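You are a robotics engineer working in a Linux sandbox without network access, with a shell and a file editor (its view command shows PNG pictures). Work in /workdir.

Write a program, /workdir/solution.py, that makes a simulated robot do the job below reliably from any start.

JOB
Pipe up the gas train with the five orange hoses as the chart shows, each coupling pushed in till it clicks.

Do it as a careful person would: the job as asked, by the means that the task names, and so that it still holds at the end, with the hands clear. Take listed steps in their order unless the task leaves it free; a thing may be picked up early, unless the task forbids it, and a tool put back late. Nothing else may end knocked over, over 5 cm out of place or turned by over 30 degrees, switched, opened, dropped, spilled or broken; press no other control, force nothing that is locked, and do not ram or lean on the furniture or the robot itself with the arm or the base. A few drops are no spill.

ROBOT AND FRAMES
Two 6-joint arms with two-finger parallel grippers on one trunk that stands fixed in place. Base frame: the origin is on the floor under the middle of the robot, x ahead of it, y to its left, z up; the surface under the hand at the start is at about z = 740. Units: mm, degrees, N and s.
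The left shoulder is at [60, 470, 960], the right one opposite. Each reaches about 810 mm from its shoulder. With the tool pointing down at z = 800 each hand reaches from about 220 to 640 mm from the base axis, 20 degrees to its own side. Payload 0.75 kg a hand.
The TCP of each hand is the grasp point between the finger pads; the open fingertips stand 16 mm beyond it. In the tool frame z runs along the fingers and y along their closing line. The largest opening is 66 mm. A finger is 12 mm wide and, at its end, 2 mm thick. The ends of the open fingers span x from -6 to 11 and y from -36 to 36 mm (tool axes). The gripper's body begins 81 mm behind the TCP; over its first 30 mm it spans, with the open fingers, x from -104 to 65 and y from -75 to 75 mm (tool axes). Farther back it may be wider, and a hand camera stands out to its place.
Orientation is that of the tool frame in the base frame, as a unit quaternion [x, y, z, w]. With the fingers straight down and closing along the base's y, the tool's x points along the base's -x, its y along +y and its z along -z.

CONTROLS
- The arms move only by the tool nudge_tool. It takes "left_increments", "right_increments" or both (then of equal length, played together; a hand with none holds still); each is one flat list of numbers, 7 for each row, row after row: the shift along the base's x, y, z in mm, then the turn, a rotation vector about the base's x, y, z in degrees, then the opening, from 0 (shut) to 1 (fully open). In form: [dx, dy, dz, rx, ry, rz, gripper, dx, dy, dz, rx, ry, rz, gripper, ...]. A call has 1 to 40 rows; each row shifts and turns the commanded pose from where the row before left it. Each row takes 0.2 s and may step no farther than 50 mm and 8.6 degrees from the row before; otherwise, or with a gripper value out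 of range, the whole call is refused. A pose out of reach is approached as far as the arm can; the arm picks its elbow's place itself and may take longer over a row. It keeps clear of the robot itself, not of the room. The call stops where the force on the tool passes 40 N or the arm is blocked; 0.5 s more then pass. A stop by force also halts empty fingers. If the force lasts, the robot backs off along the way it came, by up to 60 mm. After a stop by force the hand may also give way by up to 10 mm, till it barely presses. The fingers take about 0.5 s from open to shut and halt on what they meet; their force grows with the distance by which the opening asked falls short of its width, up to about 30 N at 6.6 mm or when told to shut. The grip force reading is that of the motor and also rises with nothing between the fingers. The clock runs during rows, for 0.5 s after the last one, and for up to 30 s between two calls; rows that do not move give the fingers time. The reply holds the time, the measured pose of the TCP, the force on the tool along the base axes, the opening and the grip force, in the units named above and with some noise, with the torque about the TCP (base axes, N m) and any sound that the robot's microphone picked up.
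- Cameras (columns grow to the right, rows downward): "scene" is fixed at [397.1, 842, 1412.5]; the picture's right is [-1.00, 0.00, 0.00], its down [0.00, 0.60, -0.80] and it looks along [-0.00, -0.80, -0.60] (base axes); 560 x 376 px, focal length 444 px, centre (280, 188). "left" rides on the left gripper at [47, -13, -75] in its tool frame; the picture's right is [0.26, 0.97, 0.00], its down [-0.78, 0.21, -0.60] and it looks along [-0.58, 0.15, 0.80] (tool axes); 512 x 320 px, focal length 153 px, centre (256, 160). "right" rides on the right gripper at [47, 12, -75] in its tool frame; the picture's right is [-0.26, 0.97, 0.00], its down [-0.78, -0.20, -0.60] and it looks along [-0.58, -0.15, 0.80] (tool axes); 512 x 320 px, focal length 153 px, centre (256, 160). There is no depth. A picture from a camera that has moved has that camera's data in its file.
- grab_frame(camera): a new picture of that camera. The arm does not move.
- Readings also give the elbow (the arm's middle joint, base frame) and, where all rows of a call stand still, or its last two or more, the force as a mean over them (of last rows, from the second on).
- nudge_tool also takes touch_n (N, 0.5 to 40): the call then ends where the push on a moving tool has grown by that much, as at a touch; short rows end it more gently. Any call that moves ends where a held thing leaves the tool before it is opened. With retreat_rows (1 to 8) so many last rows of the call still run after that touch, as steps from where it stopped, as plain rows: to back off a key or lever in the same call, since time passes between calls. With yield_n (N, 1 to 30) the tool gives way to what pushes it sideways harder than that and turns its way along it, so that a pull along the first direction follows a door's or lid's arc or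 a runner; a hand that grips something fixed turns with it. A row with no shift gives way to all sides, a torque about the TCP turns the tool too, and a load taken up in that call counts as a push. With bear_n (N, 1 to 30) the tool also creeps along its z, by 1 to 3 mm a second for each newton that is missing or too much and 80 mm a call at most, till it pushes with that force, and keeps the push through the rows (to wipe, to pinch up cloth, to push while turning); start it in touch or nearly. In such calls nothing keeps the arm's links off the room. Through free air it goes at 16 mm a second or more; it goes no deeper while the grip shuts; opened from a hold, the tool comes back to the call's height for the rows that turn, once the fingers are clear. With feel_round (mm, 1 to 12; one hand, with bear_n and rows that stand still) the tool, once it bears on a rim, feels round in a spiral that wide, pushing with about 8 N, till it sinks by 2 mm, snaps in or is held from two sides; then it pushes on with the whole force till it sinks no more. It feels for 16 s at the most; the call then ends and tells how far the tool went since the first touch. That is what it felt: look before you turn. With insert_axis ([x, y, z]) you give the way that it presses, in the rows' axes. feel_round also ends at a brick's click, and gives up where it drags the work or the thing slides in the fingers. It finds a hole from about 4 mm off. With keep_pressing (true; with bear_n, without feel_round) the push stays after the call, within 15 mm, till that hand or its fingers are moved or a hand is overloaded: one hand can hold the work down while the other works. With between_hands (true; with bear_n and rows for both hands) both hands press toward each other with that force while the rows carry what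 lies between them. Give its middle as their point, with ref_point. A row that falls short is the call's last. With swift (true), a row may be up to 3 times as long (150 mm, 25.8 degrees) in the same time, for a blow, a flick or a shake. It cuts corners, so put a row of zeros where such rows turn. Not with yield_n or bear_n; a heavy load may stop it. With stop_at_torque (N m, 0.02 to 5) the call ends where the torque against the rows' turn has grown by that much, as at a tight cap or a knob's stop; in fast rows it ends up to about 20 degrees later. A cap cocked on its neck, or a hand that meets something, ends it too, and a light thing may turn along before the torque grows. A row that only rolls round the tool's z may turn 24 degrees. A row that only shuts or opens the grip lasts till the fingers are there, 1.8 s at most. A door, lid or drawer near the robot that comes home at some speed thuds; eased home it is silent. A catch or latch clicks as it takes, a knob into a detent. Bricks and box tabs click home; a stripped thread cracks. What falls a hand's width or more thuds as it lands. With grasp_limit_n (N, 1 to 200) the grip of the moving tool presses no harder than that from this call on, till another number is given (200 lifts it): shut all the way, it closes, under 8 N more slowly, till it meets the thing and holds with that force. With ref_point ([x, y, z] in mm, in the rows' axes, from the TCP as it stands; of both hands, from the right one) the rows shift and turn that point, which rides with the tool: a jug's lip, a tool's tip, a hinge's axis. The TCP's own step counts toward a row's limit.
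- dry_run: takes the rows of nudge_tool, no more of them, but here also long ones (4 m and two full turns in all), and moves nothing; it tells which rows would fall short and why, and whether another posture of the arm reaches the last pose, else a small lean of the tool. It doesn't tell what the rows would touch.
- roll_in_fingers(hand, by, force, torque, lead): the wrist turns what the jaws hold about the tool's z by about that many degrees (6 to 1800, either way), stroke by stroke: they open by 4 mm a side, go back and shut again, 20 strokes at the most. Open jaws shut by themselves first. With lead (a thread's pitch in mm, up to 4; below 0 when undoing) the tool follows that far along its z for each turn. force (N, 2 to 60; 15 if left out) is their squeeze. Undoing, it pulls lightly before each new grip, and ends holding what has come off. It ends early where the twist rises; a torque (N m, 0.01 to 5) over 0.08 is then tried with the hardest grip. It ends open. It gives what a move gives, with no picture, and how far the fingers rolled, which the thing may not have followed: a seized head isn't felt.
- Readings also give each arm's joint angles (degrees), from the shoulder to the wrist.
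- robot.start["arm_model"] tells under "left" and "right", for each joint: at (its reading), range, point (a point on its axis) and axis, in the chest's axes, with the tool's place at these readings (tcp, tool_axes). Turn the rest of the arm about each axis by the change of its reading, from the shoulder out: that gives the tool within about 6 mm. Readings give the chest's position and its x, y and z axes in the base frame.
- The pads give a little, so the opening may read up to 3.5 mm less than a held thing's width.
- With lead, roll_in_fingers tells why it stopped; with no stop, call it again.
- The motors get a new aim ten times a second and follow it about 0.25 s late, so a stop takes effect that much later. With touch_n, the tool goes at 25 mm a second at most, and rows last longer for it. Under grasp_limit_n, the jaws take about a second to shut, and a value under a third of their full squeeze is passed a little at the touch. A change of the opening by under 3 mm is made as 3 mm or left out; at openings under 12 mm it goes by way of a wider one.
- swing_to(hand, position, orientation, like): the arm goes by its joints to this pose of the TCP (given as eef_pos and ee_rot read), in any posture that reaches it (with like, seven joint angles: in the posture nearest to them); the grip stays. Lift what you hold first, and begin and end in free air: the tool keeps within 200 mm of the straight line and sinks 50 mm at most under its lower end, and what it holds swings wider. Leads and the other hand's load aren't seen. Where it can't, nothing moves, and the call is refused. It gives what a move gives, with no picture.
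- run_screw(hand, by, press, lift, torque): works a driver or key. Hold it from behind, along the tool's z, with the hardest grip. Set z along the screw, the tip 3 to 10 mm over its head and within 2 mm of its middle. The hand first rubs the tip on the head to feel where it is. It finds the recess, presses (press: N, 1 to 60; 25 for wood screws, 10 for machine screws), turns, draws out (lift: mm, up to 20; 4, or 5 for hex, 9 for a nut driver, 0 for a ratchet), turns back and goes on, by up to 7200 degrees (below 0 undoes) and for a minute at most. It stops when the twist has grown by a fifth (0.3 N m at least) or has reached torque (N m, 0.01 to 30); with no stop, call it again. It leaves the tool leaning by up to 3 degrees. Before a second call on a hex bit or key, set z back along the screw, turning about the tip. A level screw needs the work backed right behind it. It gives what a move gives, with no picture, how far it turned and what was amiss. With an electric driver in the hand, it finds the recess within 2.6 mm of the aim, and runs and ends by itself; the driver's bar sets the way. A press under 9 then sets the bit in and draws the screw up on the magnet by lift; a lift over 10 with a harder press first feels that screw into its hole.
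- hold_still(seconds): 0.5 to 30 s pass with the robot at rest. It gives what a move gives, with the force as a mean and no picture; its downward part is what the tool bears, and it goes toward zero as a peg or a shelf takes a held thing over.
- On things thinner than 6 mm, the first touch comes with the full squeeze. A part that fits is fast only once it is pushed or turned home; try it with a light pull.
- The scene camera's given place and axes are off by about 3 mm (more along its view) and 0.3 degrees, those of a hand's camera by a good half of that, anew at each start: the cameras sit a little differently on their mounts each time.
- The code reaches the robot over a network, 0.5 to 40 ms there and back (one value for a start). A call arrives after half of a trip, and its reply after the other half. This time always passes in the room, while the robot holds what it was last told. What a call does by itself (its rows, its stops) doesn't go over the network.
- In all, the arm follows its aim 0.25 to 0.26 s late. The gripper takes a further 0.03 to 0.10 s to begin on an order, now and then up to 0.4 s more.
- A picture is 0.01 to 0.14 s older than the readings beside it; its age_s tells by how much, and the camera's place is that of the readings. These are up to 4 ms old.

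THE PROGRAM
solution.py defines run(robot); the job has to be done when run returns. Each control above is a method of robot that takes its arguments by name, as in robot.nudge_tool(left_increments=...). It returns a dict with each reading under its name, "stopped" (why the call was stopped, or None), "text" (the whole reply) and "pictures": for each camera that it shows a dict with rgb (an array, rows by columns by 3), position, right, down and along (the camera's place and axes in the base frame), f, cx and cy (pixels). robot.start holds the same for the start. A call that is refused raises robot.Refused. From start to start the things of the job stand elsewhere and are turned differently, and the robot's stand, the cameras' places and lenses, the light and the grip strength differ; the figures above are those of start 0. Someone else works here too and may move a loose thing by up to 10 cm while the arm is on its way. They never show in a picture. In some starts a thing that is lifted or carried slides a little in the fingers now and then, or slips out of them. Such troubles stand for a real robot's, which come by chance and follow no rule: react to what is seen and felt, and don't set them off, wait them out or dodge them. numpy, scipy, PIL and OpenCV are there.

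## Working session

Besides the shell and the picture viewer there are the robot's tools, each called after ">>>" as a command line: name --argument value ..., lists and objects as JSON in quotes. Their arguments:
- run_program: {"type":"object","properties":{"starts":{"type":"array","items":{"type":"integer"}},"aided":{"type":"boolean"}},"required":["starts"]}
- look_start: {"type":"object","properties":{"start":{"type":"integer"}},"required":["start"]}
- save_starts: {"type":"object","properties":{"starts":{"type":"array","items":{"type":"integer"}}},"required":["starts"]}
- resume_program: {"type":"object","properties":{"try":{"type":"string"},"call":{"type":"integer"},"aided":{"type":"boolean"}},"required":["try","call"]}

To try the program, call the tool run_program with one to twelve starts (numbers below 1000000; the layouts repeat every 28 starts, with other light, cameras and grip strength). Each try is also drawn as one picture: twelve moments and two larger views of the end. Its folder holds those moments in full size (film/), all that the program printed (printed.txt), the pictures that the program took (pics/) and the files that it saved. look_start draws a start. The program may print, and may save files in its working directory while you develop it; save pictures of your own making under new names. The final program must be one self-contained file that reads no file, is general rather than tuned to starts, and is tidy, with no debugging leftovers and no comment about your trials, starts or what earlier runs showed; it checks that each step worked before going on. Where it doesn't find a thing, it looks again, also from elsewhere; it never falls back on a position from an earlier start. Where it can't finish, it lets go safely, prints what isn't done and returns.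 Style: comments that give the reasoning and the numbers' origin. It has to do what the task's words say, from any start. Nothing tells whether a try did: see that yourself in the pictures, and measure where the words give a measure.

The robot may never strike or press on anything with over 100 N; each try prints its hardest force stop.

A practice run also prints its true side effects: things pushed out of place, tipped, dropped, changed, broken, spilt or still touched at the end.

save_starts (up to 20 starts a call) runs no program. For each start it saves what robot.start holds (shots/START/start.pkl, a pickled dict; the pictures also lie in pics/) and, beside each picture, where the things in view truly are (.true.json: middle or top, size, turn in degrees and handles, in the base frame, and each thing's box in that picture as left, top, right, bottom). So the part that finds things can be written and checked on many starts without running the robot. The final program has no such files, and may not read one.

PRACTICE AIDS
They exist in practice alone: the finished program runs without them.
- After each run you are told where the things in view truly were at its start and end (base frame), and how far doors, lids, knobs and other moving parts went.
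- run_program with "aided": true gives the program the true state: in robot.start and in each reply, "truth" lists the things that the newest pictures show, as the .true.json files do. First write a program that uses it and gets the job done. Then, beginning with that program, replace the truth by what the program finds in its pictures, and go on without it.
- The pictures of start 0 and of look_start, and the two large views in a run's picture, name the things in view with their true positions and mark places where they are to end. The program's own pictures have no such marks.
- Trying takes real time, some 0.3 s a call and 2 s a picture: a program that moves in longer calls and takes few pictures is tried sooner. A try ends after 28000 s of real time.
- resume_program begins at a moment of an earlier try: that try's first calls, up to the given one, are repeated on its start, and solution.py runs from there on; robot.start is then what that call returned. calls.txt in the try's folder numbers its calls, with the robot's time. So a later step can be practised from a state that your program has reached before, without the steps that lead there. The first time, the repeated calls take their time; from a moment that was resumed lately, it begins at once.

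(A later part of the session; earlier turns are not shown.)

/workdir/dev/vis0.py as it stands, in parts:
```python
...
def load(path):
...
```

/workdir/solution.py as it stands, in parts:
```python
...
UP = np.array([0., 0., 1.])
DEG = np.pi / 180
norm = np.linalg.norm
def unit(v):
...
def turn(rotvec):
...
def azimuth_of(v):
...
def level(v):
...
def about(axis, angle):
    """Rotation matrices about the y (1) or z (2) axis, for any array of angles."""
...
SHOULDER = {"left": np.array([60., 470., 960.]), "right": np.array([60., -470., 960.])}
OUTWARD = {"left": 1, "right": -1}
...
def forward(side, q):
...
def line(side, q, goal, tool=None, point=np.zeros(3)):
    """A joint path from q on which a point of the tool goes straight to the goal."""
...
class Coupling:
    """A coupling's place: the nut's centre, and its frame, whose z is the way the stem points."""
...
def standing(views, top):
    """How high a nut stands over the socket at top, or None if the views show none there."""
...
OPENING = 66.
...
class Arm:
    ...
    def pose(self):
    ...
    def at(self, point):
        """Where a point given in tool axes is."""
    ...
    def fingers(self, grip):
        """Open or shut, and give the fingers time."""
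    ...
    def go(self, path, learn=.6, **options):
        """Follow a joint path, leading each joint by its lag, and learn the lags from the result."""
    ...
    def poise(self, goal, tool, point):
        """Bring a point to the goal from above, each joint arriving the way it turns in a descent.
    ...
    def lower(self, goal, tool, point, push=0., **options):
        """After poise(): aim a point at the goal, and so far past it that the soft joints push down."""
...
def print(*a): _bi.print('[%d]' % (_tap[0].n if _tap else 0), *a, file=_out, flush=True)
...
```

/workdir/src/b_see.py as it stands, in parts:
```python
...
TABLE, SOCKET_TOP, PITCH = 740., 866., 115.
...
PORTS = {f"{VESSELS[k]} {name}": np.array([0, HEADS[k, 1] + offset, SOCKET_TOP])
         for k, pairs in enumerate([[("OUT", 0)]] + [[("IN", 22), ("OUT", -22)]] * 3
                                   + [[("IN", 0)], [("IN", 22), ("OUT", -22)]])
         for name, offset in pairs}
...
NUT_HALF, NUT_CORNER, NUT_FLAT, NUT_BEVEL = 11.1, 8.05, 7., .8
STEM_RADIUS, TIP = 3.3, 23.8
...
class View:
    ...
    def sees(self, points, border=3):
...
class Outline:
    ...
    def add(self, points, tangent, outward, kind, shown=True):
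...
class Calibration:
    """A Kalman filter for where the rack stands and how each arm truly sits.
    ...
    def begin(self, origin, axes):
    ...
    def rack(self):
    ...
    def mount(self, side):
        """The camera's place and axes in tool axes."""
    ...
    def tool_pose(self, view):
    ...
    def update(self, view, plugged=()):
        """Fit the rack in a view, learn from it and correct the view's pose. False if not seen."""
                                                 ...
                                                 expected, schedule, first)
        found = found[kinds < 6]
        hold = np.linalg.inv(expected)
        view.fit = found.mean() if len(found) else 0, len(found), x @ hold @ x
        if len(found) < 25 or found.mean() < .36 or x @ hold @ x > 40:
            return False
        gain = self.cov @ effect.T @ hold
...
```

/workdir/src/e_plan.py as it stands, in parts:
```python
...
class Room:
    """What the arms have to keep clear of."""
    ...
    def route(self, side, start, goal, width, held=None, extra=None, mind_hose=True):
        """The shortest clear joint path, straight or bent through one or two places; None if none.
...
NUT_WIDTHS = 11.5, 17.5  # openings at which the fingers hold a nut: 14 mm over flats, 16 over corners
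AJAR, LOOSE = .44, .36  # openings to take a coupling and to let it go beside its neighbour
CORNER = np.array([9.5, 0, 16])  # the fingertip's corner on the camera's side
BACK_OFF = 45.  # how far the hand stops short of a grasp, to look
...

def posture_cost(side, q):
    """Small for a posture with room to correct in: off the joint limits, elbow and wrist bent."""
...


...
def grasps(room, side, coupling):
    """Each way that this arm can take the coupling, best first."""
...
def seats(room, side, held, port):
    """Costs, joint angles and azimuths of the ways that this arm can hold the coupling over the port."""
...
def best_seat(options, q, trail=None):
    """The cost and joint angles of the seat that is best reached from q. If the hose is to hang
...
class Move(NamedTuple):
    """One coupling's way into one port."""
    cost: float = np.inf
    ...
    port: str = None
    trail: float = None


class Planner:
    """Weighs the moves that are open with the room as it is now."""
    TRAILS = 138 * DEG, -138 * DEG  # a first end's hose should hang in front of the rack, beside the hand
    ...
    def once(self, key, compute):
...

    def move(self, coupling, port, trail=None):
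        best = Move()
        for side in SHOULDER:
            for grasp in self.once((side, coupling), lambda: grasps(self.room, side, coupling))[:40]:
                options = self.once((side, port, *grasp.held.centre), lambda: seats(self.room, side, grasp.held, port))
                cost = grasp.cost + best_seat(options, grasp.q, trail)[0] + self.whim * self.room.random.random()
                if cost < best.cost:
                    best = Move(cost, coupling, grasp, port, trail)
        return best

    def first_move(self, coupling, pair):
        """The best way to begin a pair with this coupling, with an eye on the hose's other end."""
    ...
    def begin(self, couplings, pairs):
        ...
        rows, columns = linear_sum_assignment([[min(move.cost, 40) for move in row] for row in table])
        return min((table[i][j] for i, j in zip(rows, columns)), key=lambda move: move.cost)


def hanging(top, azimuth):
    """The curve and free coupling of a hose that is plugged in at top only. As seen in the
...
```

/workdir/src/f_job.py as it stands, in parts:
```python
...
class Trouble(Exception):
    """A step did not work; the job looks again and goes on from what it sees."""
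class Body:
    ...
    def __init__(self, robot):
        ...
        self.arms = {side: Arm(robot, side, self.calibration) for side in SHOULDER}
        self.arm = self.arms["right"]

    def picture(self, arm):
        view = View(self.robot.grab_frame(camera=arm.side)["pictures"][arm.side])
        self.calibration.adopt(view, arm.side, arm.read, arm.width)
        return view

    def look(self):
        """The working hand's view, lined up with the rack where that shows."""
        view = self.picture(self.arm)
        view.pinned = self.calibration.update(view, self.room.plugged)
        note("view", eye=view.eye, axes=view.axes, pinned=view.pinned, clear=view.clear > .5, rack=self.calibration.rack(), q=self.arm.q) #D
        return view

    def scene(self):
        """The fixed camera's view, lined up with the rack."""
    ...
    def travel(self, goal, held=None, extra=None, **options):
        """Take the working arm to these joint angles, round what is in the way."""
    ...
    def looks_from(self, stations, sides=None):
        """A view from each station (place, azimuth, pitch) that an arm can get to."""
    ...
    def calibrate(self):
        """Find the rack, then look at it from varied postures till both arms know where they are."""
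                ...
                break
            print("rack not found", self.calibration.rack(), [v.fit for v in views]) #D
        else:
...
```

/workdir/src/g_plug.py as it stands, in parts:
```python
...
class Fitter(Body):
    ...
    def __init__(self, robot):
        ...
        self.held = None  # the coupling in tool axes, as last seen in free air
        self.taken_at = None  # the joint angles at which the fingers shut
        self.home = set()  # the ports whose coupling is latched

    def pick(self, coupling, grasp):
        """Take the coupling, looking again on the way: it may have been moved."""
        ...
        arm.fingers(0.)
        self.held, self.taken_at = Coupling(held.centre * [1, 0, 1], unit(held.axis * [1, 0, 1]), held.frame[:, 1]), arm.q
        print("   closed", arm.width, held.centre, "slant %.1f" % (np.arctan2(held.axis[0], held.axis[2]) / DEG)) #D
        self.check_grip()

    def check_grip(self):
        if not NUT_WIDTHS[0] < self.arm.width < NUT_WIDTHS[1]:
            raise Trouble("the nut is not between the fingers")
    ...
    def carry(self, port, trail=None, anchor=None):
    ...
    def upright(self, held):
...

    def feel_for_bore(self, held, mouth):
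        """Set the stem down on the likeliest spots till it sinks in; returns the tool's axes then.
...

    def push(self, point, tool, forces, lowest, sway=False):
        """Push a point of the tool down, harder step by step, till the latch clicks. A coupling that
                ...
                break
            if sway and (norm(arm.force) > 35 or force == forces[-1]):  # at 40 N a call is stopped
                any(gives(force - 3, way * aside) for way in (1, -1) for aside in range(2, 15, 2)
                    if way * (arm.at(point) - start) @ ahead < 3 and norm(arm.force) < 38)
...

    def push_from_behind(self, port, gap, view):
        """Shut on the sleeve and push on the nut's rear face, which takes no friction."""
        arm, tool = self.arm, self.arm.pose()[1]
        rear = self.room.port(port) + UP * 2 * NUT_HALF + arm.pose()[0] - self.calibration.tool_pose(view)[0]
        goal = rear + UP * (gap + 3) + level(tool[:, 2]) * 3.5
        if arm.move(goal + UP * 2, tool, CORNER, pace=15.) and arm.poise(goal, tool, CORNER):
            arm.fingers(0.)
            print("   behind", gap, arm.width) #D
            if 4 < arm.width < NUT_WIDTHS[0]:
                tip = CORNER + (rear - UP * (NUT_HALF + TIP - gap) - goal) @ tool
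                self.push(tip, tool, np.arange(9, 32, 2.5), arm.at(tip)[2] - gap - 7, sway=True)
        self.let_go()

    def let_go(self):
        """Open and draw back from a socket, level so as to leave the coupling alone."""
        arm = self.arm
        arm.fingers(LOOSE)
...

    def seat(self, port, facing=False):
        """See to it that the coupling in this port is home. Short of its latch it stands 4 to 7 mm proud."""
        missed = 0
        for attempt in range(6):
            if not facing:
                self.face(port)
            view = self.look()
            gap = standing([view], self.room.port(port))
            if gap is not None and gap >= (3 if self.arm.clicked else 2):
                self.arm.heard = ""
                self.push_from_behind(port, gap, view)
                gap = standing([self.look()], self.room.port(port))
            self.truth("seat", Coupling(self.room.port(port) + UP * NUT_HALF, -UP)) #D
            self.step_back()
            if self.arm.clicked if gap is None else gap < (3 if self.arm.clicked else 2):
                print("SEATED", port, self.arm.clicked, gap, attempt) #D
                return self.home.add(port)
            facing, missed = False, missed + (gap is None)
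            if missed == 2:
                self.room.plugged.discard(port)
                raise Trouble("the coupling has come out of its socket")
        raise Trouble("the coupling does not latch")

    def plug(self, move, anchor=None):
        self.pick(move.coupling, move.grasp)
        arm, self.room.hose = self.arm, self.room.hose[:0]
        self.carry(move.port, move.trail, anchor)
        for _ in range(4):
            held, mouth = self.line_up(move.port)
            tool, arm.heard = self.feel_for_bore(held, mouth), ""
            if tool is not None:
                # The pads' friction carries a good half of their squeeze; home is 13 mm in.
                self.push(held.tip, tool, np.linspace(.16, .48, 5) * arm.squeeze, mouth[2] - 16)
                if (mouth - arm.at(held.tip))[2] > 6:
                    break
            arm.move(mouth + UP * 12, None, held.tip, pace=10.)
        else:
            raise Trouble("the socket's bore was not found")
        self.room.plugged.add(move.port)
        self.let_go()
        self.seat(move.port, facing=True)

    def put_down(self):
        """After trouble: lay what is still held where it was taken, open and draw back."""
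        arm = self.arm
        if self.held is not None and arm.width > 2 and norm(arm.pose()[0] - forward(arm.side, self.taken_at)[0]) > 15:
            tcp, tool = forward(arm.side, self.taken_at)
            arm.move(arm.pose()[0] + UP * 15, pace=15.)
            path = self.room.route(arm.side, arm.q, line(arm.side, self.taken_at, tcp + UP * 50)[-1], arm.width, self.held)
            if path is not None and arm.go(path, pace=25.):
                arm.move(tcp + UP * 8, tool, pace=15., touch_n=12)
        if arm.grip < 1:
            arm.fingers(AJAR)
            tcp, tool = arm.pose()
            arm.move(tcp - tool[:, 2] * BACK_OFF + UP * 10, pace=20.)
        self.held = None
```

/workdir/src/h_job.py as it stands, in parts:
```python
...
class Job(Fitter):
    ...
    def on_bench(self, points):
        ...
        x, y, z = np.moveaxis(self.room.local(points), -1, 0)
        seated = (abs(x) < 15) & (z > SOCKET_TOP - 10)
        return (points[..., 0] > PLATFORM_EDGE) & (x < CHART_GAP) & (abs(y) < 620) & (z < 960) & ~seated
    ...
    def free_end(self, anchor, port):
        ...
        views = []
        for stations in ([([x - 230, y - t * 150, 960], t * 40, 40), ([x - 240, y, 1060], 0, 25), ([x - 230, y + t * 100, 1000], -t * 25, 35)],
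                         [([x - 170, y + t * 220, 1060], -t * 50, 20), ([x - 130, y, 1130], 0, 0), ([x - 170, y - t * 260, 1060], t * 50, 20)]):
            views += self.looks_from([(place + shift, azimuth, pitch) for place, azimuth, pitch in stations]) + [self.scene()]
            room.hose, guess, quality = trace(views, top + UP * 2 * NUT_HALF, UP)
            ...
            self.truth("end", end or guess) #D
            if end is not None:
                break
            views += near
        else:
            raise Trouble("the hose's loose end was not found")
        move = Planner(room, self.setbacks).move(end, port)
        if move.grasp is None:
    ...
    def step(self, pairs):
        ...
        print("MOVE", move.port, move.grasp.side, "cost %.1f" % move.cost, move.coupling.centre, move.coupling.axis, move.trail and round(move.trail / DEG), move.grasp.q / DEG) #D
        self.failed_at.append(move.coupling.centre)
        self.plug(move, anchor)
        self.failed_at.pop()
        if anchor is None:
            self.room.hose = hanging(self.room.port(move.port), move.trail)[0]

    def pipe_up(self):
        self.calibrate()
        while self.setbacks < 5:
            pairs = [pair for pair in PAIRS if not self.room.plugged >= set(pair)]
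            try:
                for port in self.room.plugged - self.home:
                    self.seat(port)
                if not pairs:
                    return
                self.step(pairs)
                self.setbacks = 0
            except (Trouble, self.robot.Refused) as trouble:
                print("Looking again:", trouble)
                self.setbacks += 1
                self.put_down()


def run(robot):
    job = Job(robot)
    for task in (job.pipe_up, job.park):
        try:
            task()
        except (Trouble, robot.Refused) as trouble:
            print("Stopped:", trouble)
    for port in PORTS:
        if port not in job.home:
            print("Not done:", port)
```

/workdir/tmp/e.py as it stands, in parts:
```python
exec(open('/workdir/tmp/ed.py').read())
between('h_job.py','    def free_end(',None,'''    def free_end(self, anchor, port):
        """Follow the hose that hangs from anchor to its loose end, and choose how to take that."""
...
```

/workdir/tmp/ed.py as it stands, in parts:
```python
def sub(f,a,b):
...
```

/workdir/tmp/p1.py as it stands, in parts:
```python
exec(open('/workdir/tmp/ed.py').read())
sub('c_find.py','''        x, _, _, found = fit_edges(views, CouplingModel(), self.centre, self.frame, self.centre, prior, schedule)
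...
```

View /workdir/tmp/a.png

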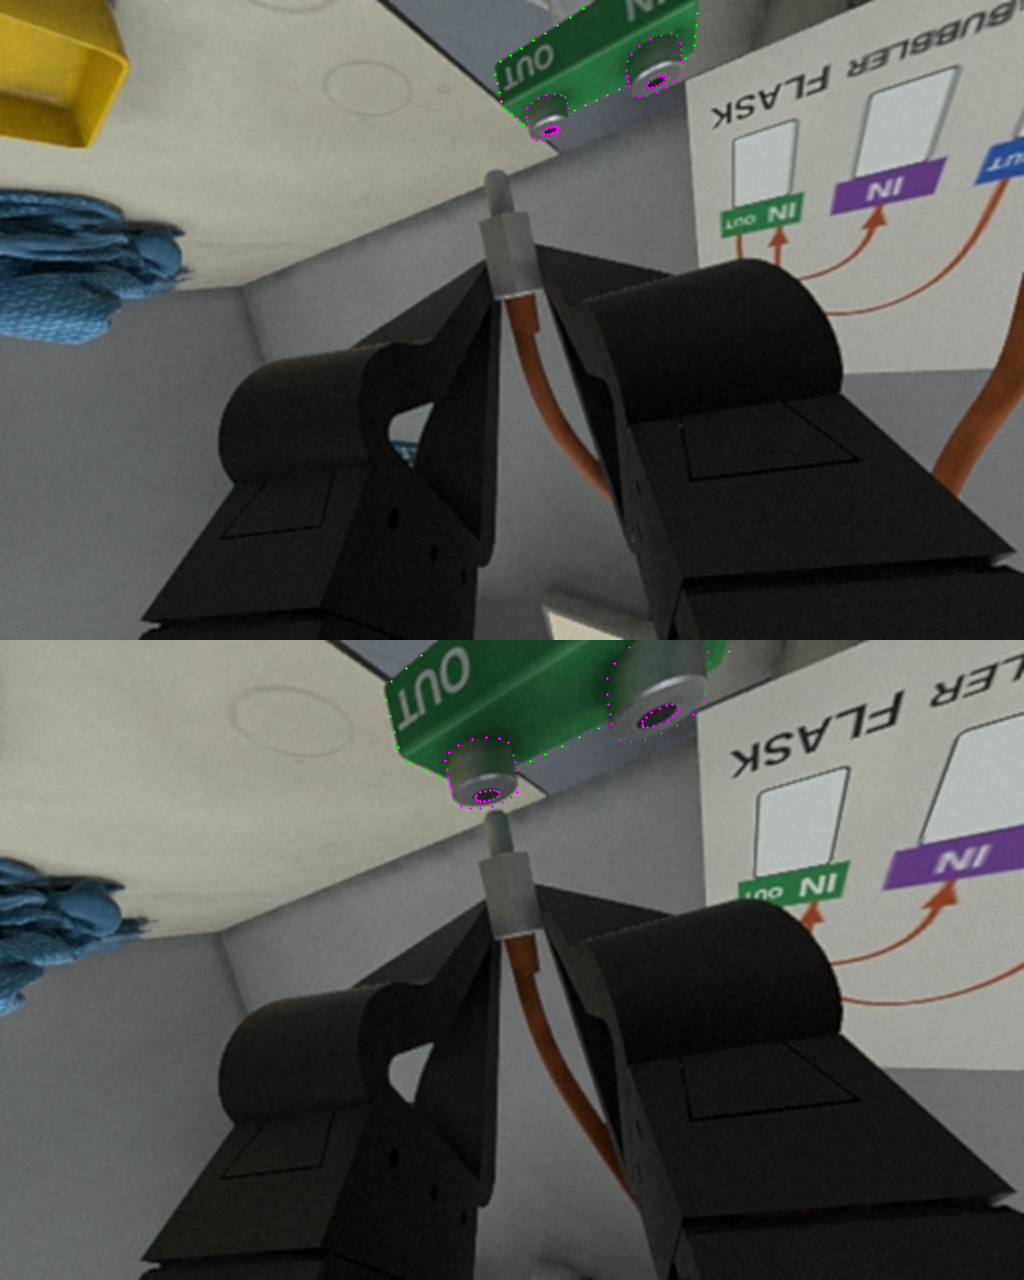

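```bash
cd /workdir && cat > tmp/p2.py <<'EOF'
exec(open('/workdir/tmp/ed.py').read())
# pinning with few heads
sub('b_see.py','''        found = found[kinds < 6]
        hold = np.linalg.inv(expected)
        view.fit = found.mean() if len(found) else 0, len(found), x @ hold @ x
        if len(found) < 25 or found.mean() < .36 or x @ hold @ x > 40:
''','''        hold, heads = np.linalg.inv(expected), found[kinds < 6]
        view.fit = heads.mean() if len(heads) else 0, len(heads), found.sum(), x @ hold @ x #D
        if len(heads) < 8 or heads.mean() < .36 or found.sum() < 20 or x @ hold @ x > 40:
''')
sub('f_job.py','''            print("rack not found", self.calibration.rack(), [v.fit for v in views]) #D''','''            print("rack not found", self.calibration.rack(), [v.fit for v in views]) #D''')
# travel with retries
between('f_job.py','''        arm = self.arm
        width = max(''','    def posture','''        arm = self.arm
        width = max(arm.width, options.get("grip", 0) * OPENING)
        for _ in range(3):
            routes = (self.room.route(arm.side, arm.q, goal, width, held, extra, mind_hose)
                      for mind_hose in (True, True, False))  # at worst a hanging hose may be brushed aside
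            path = next((path for path in routes if path is not None), None)
            if path is None:
                raise Trouble("there is no clear way")
            if arm.go(path, **options):
                return
            if arm.stopped:  # else the arm has only fallen behind its rows, and may go on from there
                break
        raise Trouble("the arm was stopped on its way")

''')
# bore
between('g_plug.py','    def feel_for_bore','    def push(self','''    def enter(self, port):
        """Set the stem down on the likeliest spots till it sinks in; returns the coupling in tool axes,
        the socket's mouth and the tool's axes. The camera looks nearly level, so its aim is good to
        0.6 mm across the line of sight but only to 1.5 mm along it. That is mostly an unseen tilt,
        which the hand makes up for at each spot."""
        arm, spots = self.arm, np.mgrid[-7:7.1:.25, -3:3.1:.25, 0:1].reshape(3, -1).T
        chance = np.exp(-.5 * ((spots / [1.7, .7, 1])**2).sum(1))
        catches = np.exp(-(norm(spots[:, None] - spots, axis=2) / 1.3)**4)  # the rounded tip finds its way
        for _ in range(5):
            held, mouth = self.line_up(port)
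            frame = about(2, azimuth_of(mouth - arm.at(self.calibration.mount(arm.side)[0])))
            upright, arm.heard = self.upright(held), ""
            for _ in range(4):
                offset = spots[(catches @ chance).argmax()]
                spot, tool = mouth + frame @ offset, turn(-frame[:, 1] * .7 * offset[0] / TIP) @ upright
                if not arm.poise(spot + UP * 2.5, tool, held.tip):
                    break
                poised, goal = (arm.at(held.tip) - mouth) @ frame, spot - UP
                # Only a push straight down will do: with any load from the side, friction locks the stem.
                for force, depth in ((3, 1.2), (5, 1.8), (8, 4.5)):
                    arm.lower(goal, tool, held.tip, force)
                    self.check_grip()
                    goal = arm.at(held.tip)
                    print("   spot", force, offset[:2], "poised", poised, "landed", (goal - mouth) @ frame, arm.force @ frame) #D
                    if mouth[2] - goal[2] > 4.5:
                        return held, mouth, tool
                    if mouth[2] - goal[2] < depth:
                        break
                chance *= 1 - .8 * catches[norm((spots - (poised + offset) / 2)[:, :2], axis=1).argmin()]
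                arm.move(goal * [1, 1, 0] + UP * (mouth[2] + 3), tool, held.tip, pace=6., learn=0)
                if force == 8:  # that may have swung the coupling between the pads
                    break
            arm.move(mouth + UP * 12, upright, held.tip, pace=10.)
        raise Trouble("the socket's bore was not found")

''')
sub('g_plug.py','''            if sway and (norm(arm.force) > 35 or force == forces[-1]):  # at 40 N a call is stopped
                any(gives(force - 3, way * aside)''','''            if sway and (norm(arm.force) > 33 or force == forces[-1]):  # at 40 N a call is stopped
                any(gives(force - 2, way * aside)''')
between('g_plug.py','    def push_from_behind','    def let_go','''    def push_from_behind(self, port, gap, view):
        """Shut on the sleeve and push on the nut's rear face, which takes no friction. False if the
        fingers did not get there."""
        arm, tool = self.arm, self.arm.pose()[1]
        rear = self.room.port(port) + UP * 2 * NUT_HALF + arm.pose()[0] - self.calibration.tool_pose(view)[0]
        goal = rear + UP * (gap + 3) + level(tool[:, 2]) * 3.5
        pushed = (arm.move(goal + UP * 2, tool, CORNER, pace=15.) and arm.poise(goal, tool, CORNER)
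                  and arm.fingers(0.) and 4 < arm.width < NUT_WIDTHS[0])
        print("   behind", gap, arm.width) #D
        if pushed:
            tip = CORNER + (rear - UP * (NUT_HALF + TIP - gap) - goal) @ tool
            self.push(tip, tool, np.arange(9, 32 if gap > 1.5 else 24, 2.), arm.at(tip)[2] - gap - 7, sway=gap > 1.5)
        self.let_go()
        return pushed

''')
between('g_plug.py','    def seat(self','    def put_down','''    def seat(self, port, facing=False):
        """See to it that the coupling in this port is home: it has clicked, or it is flush after a
        firm push. Short of its latch it stands 2 to 7 mm proud; a picture tells that to about 1.5."""
        missed = 0
        for attempt in range(6):
            if not facing:
                self.face(port)
            view, pushed = self.look(), False
            gap = standing([view], self.room.port(port))
            if gap is not None and (gap > 3 or not self.arm.clicked):
                self.arm.heard = ""
                pushed = self.push_from_behind(port, gap, view)
                gap = standing([self.look()], self.room.port(port))
            self.truth("seat", Coupling(self.room.port(port) + UP * NUT_HALF, -UP)) #D
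            self.step_back()
            if (gap is None or gap <= 3) if self.arm.clicked else (pushed and gap is not None and gap < 1.2):
                print("SEATED", port, self.arm.clicked, gap and round(gap, 1), attempt) #D
                return self.home.add(port)
            facing, missed = False, missed + (gap is None)
            if missed == 2:
                self.room.plugged.discard(port)
                raise Trouble("the coupling has come out of its socket")
        raise Trouble("the coupling does not latch")

    def plug(self, move, anchor=None):
        self.pick(move.coupling, move.grasp)
        self.carry(move.port, move.trail, anchor)
        held, mouth, tool = self.enter(move.port)
        # The pads' friction carries a good half of their squeeze; home is 13 mm in.
        self.push(held.tip, tool, np.linspace(.24, .48, 4) * self.arm.squeeze, mouth[2] - 16)
        self.room.plugged.add(move.port)
        self.let_go()
        self.seat(move.port, facing=True)

    def relay(self, move):
        """Set a coupling down where the other hand, or another grip, can take it on."""
        self.pick(move.coupling, move.grasp)
        self.rest_at = move.rest.q
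        self.put_down()

''')
between('g_plug.py','    def put_down',None,'''    def put_down(self):
        """Set down what is still held, open and draw back."""
        arm = self.arm
        if self.held is not None and arm.width > 2 and norm(arm.pose()[0] - forward(arm.side, self.rest_at)[0]) > 15:
            tcp, tool = forward(arm.side, self.rest_at)
            arm.move(arm.pose()[0] + UP * 25, pace=15.)
            try:
                self.travel(line(arm.side, self.rest_at, tcp + UP * 45)[-1], self.held, pace=25.)
                arm.move(tcp + UP * 4, tool, pace=15., touch_n=14)
            except Trouble as trouble:
                print("Letting go here:", trouble)
        self.held = None
        if arm.grip < 1:
            arm.fingers(AJAR)
            tcp, tool = arm.pose()
            arm.move(tcp - tool[:, 2] * BACK_OFF + UP * 10, pace=20.)
''')
sub('g_plug.py','''        self.taken_at = None  # the joint angles at which the fingers shut''','''        self.rest_at = None  # joint angles at which it can be set down''')
sub('g_plug.py','self.held, self.taken_at = ','self.held, self.rest_at = ')
sub('g_plug.py','''        self.check_grip()

    def check_grip''','''        self.check_grip()
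        self.room.hose = self.room.hose[:0]

    def check_grip''')
# planner
sub('e_plan.py','''    """One coupling's way into one port."""''','''    """One coupling's way into a port, or to a place of rest."""''')
sub('e_plan.py','''    trail: float = None


class Planner''','''    trail: float = None
    rest: Grasp = None


class Planner''')
sub('e_plan.py','''    def move(self, coupling, port, trail=None):
        best = Move()
        for side in SHOULDER:
            for grasp in self.once((side, coupling), lambda: grasps(self.room, side, coupling))[:40]:
                options = self.once((side, port, *grasp.held.centre), lambda: seats(self.room, side, grasp.held, port))
                cost = grasp.cost + best_seat(options, grasp.q, trail)[0] + self.whim * self.room.random.random()
                if cost < best.cost:
                    best = Move(cost, coupling, grasp, port, trail)
        return best
''','''    def grasps(self, coupling):
        return self.once(coupling, lambda: [grasp for side in SHOULDER for grasp in grasps(self.room, side, coupling)[:40]])

    def move(self, coupling, port, trail=None):
        best = Move()
        for grasp in self.grasps(coupling):
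            options = self.once((grasp.side, port, *grasp.held.centre), lambda: seats(self.room, grasp.side, grasp.held, port))
            cost = grasp.cost + best_seat(options, grasp.q, trail)[0] + self.whim * self.room.random.random()
            if cost < best.cost:
                best = Move(cost, coupling, grasp, port, trail)
        return best

    def relay(self, coupling, places):
        """The best way to set the coupling down at one of the places, which are given as couplings,
        each with the cost of going on from there."""
        moves = [Move(grasp.cost + rest.cost + onward + .5 * abs(grasp.q - rest.q).sum(), coupling, grasp, rest=rest)
                 for place, onward in places for rest in self.grasps(place) for grasp in self.grasps(coupling)
                 if rest.side == grasp.side and rest.held.axis @ grasp.held.axis > .999]
        return min(moves + [Move()], key=lambda move: move.cost)

    def last_move(self, end, anchor, port):
        """The best way on with a hose's loose end: into its port, or else round to the rack's front."""
        move = self.move(end, port)
        if move.cost > 8:
            places = [hanging(self.room.port(anchor), azimuth * DEG)[1] for azimuth in range(125, 240, 10)]
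            detour = self.relay(end, [(place, 2 * self.move(place, port).cost + 4) for place in places])
            move = min(move, detour, key=lambda move: move.cost)
        return move
''')
sub('e_plan.py','''        return min((table[i][j] for i, j in zip(rows, columns)), key=lambda move: move.cost)
''','''        move = min((table[i][j] for i, j in zip(rows, columns)), key=lambda move: move.cost)
        if move.grasp is None:  # what is left lies out of reach of the hand that would have to plug it
            places = [Coupling(np.array([x, y, TABLE + NUT_FLAT]), np.array([0, way, 0.]))
                      for x in (300., 370.) for way in (1, -1) for y in (0, way * 70)]
            places = [(place, min(self.first_move(place, pair).cost for pair in pairs)) for place in places]
            move = min([self.relay(c, [(place, onward + c.trouble + 3 * norm(place.axis - c.axis)) for place, onward in places])
                        for c in couplings] + [move], key=lambda move: move.cost)
        return move
''')
# job
sub('h_job.py','''        seated = (abs(x) < 15) & (z > SOCKET_TOP - 10)''','''        seated = (abs(x) < 45) & (z > SOCKET_TOP)''')
sub('h_job.py','''        move = Planner(room, self.setbacks).move(end, port)''','''        move = Planner(room, self.setbacks).last_move(end, anchor, port)''')
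sub('h_job.py','''            if end is not None:
                break
''','''            if end is not None and (doubted or not end.lying):  # one that lies flat may be another hose's
                break
''')
sub('h_job.py','''        for stations in ([([x - 230, y - t * 150, 960], t * 40, 40), ([x - 240, y, 1060], 0, 25), ([x - 230, y + t * 100, 1000], -t * 25, 35)],
                         [([x - 170, y + t * 220, 1060], -t * 50, 20), ([x - 130, y, 1130], 0, 0), ([x - 170, y - t * 260, 1060], t * 50, 20)]):
''','''        for doubted, stations in enumerate((
                [([x - 230, y - t * 150, 960], t * 40, 40), ([x - 240, y, 1060], 0, 25), ([x - 230, y + t * 100, 1000], -t * 25, 35)],
                [([x - 170, y + t * 220, 1060], -t * 50, 20), ([x - 130, y, 1130], 0, 0), ([x - 170, y - t * 260, 1060], t * 50, 20)])):
''')
between('h_job.py','''        self.failed_at.append(move.coupling.centre)''','def run','''        self.failed_at.append(move.coupling.centre)
        if move.port is None:
            self.relay(move)
            self.setbacks += .5  # so that a coupling is not passed to and fro for ever
        else:
            self.plug(move, anchor)
            self.setbacks = 0
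        self.failed_at.pop()
        if anchor is None and move.port is not None:
            self.room.hose = hanging(self.room.port(move.port), move.trail)[0]

    def inspect(self):
        """Look along the rack; a coupling that does not show flush is no longer taken to be home."""
        origin, axes = self.calibration.rack()
        views = self.looks_from([(origin + axes @ [-150, y, 915], -np.sign(origin[1] + y) * 10, 60)
                                 for y in np.array([260, 130, 0, -130, -260]) * OUTWARD[self.arm.side]])
        for port in PORTS:
            top = self.room.port(port)
            near = sorted((view for view in views if view.pinned and view.sees(top + UP * 30)), key=lambda view: norm(view.eye - top))
            gap = standing(near[:2], top) if near else None
            print("INSPECT", port, gap) #D
            if gap is None or gap > 3:
                self.home.discard(port)

    def pipe_up(self):
        self.calibrate()
        inspections = 0
        while self.setbacks < 6:
            pairs = [pair for pair in PAIRS if not self.room.plugged >= set(pair)]
            try:
                if self.room.plugged - self.home:
                    self.seat(min(self.room.plugged - self.home))
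                elif pairs:
                    self.step(pairs)
                    inspections = 0
                elif inspections:
                    return
                else:
                    self.inspect()
                    inspections += 1
            except (Trouble, self.robot.Refused) as trouble:
                print("Looking again:", trouble)
                self.setbacks += 1
                self.put_down()


''')
EOF
python tmp/p2.py && sed -i 's/        inspections = 0\r//' src/h_job.py && sed -i 's/inspections = 0/inspected = False/; s/elif inspections:/elif inspected:/; s/inspections += 1/inspected = True/' src/h_job.py && ./mk.sh && grep -n "inspected" src/h_job.py && python -m pyflakes solution.py 2>/dev/null | head
cat > tmp/t11.py <<'EOF'
exec(open('/workdir/tmp/lib.py').read())
L=loadlog('022_start0'); B={l['n']:l['before'] for l in L if 'call' in l}[885]
st=pickle.load(open('/workdir/shots/0/start.pkl','rb'));C=Calibration(st);C.__dict__.update(B['cal']);R=Room(C);R.__dict__.update(B['room'])
t=time.time()
end=Coupling(np.array([472,140,763.]),unit(np.array([-.15,.3,-.93])))
m=Planner(R,0).last_move(end,'DRYER OUT','FLASK IN');print(m.cost,m.port,m.grasp and m.grasp.side,m.rest and forward(m.rest.side,m.rest.q)[0],time.time()-t)
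R.hose=R.hose[:0];t=time.time()
cs=[Coupling(np.array([400,560,747.]),np.array([0,1.,0])),Coupling(np.array([400,200,747.]),np.array([0,-1.,0]))]
m=Planner(R,0).begin(cs,[("FLASK OUT","BUBBLER IN")]);print(m.cost,m.port,m.grasp and m.grasp.side,m.coupling.centre,m.rest and forward(m.rest.side,m.rest.q)[0],time.time()-t)
EOF
python tmp/t11.py
```

```text
110:        inspected = False
118:                    inspected = False
119:                elif inspected:
123:                    inspected = True
5.847841620086312 None left [353.58  23.37 773.81] 0.5157115459442139
10.60696320749593 BUBBLER IN left [400. 560. 747.] None 0.18346810340881348
```

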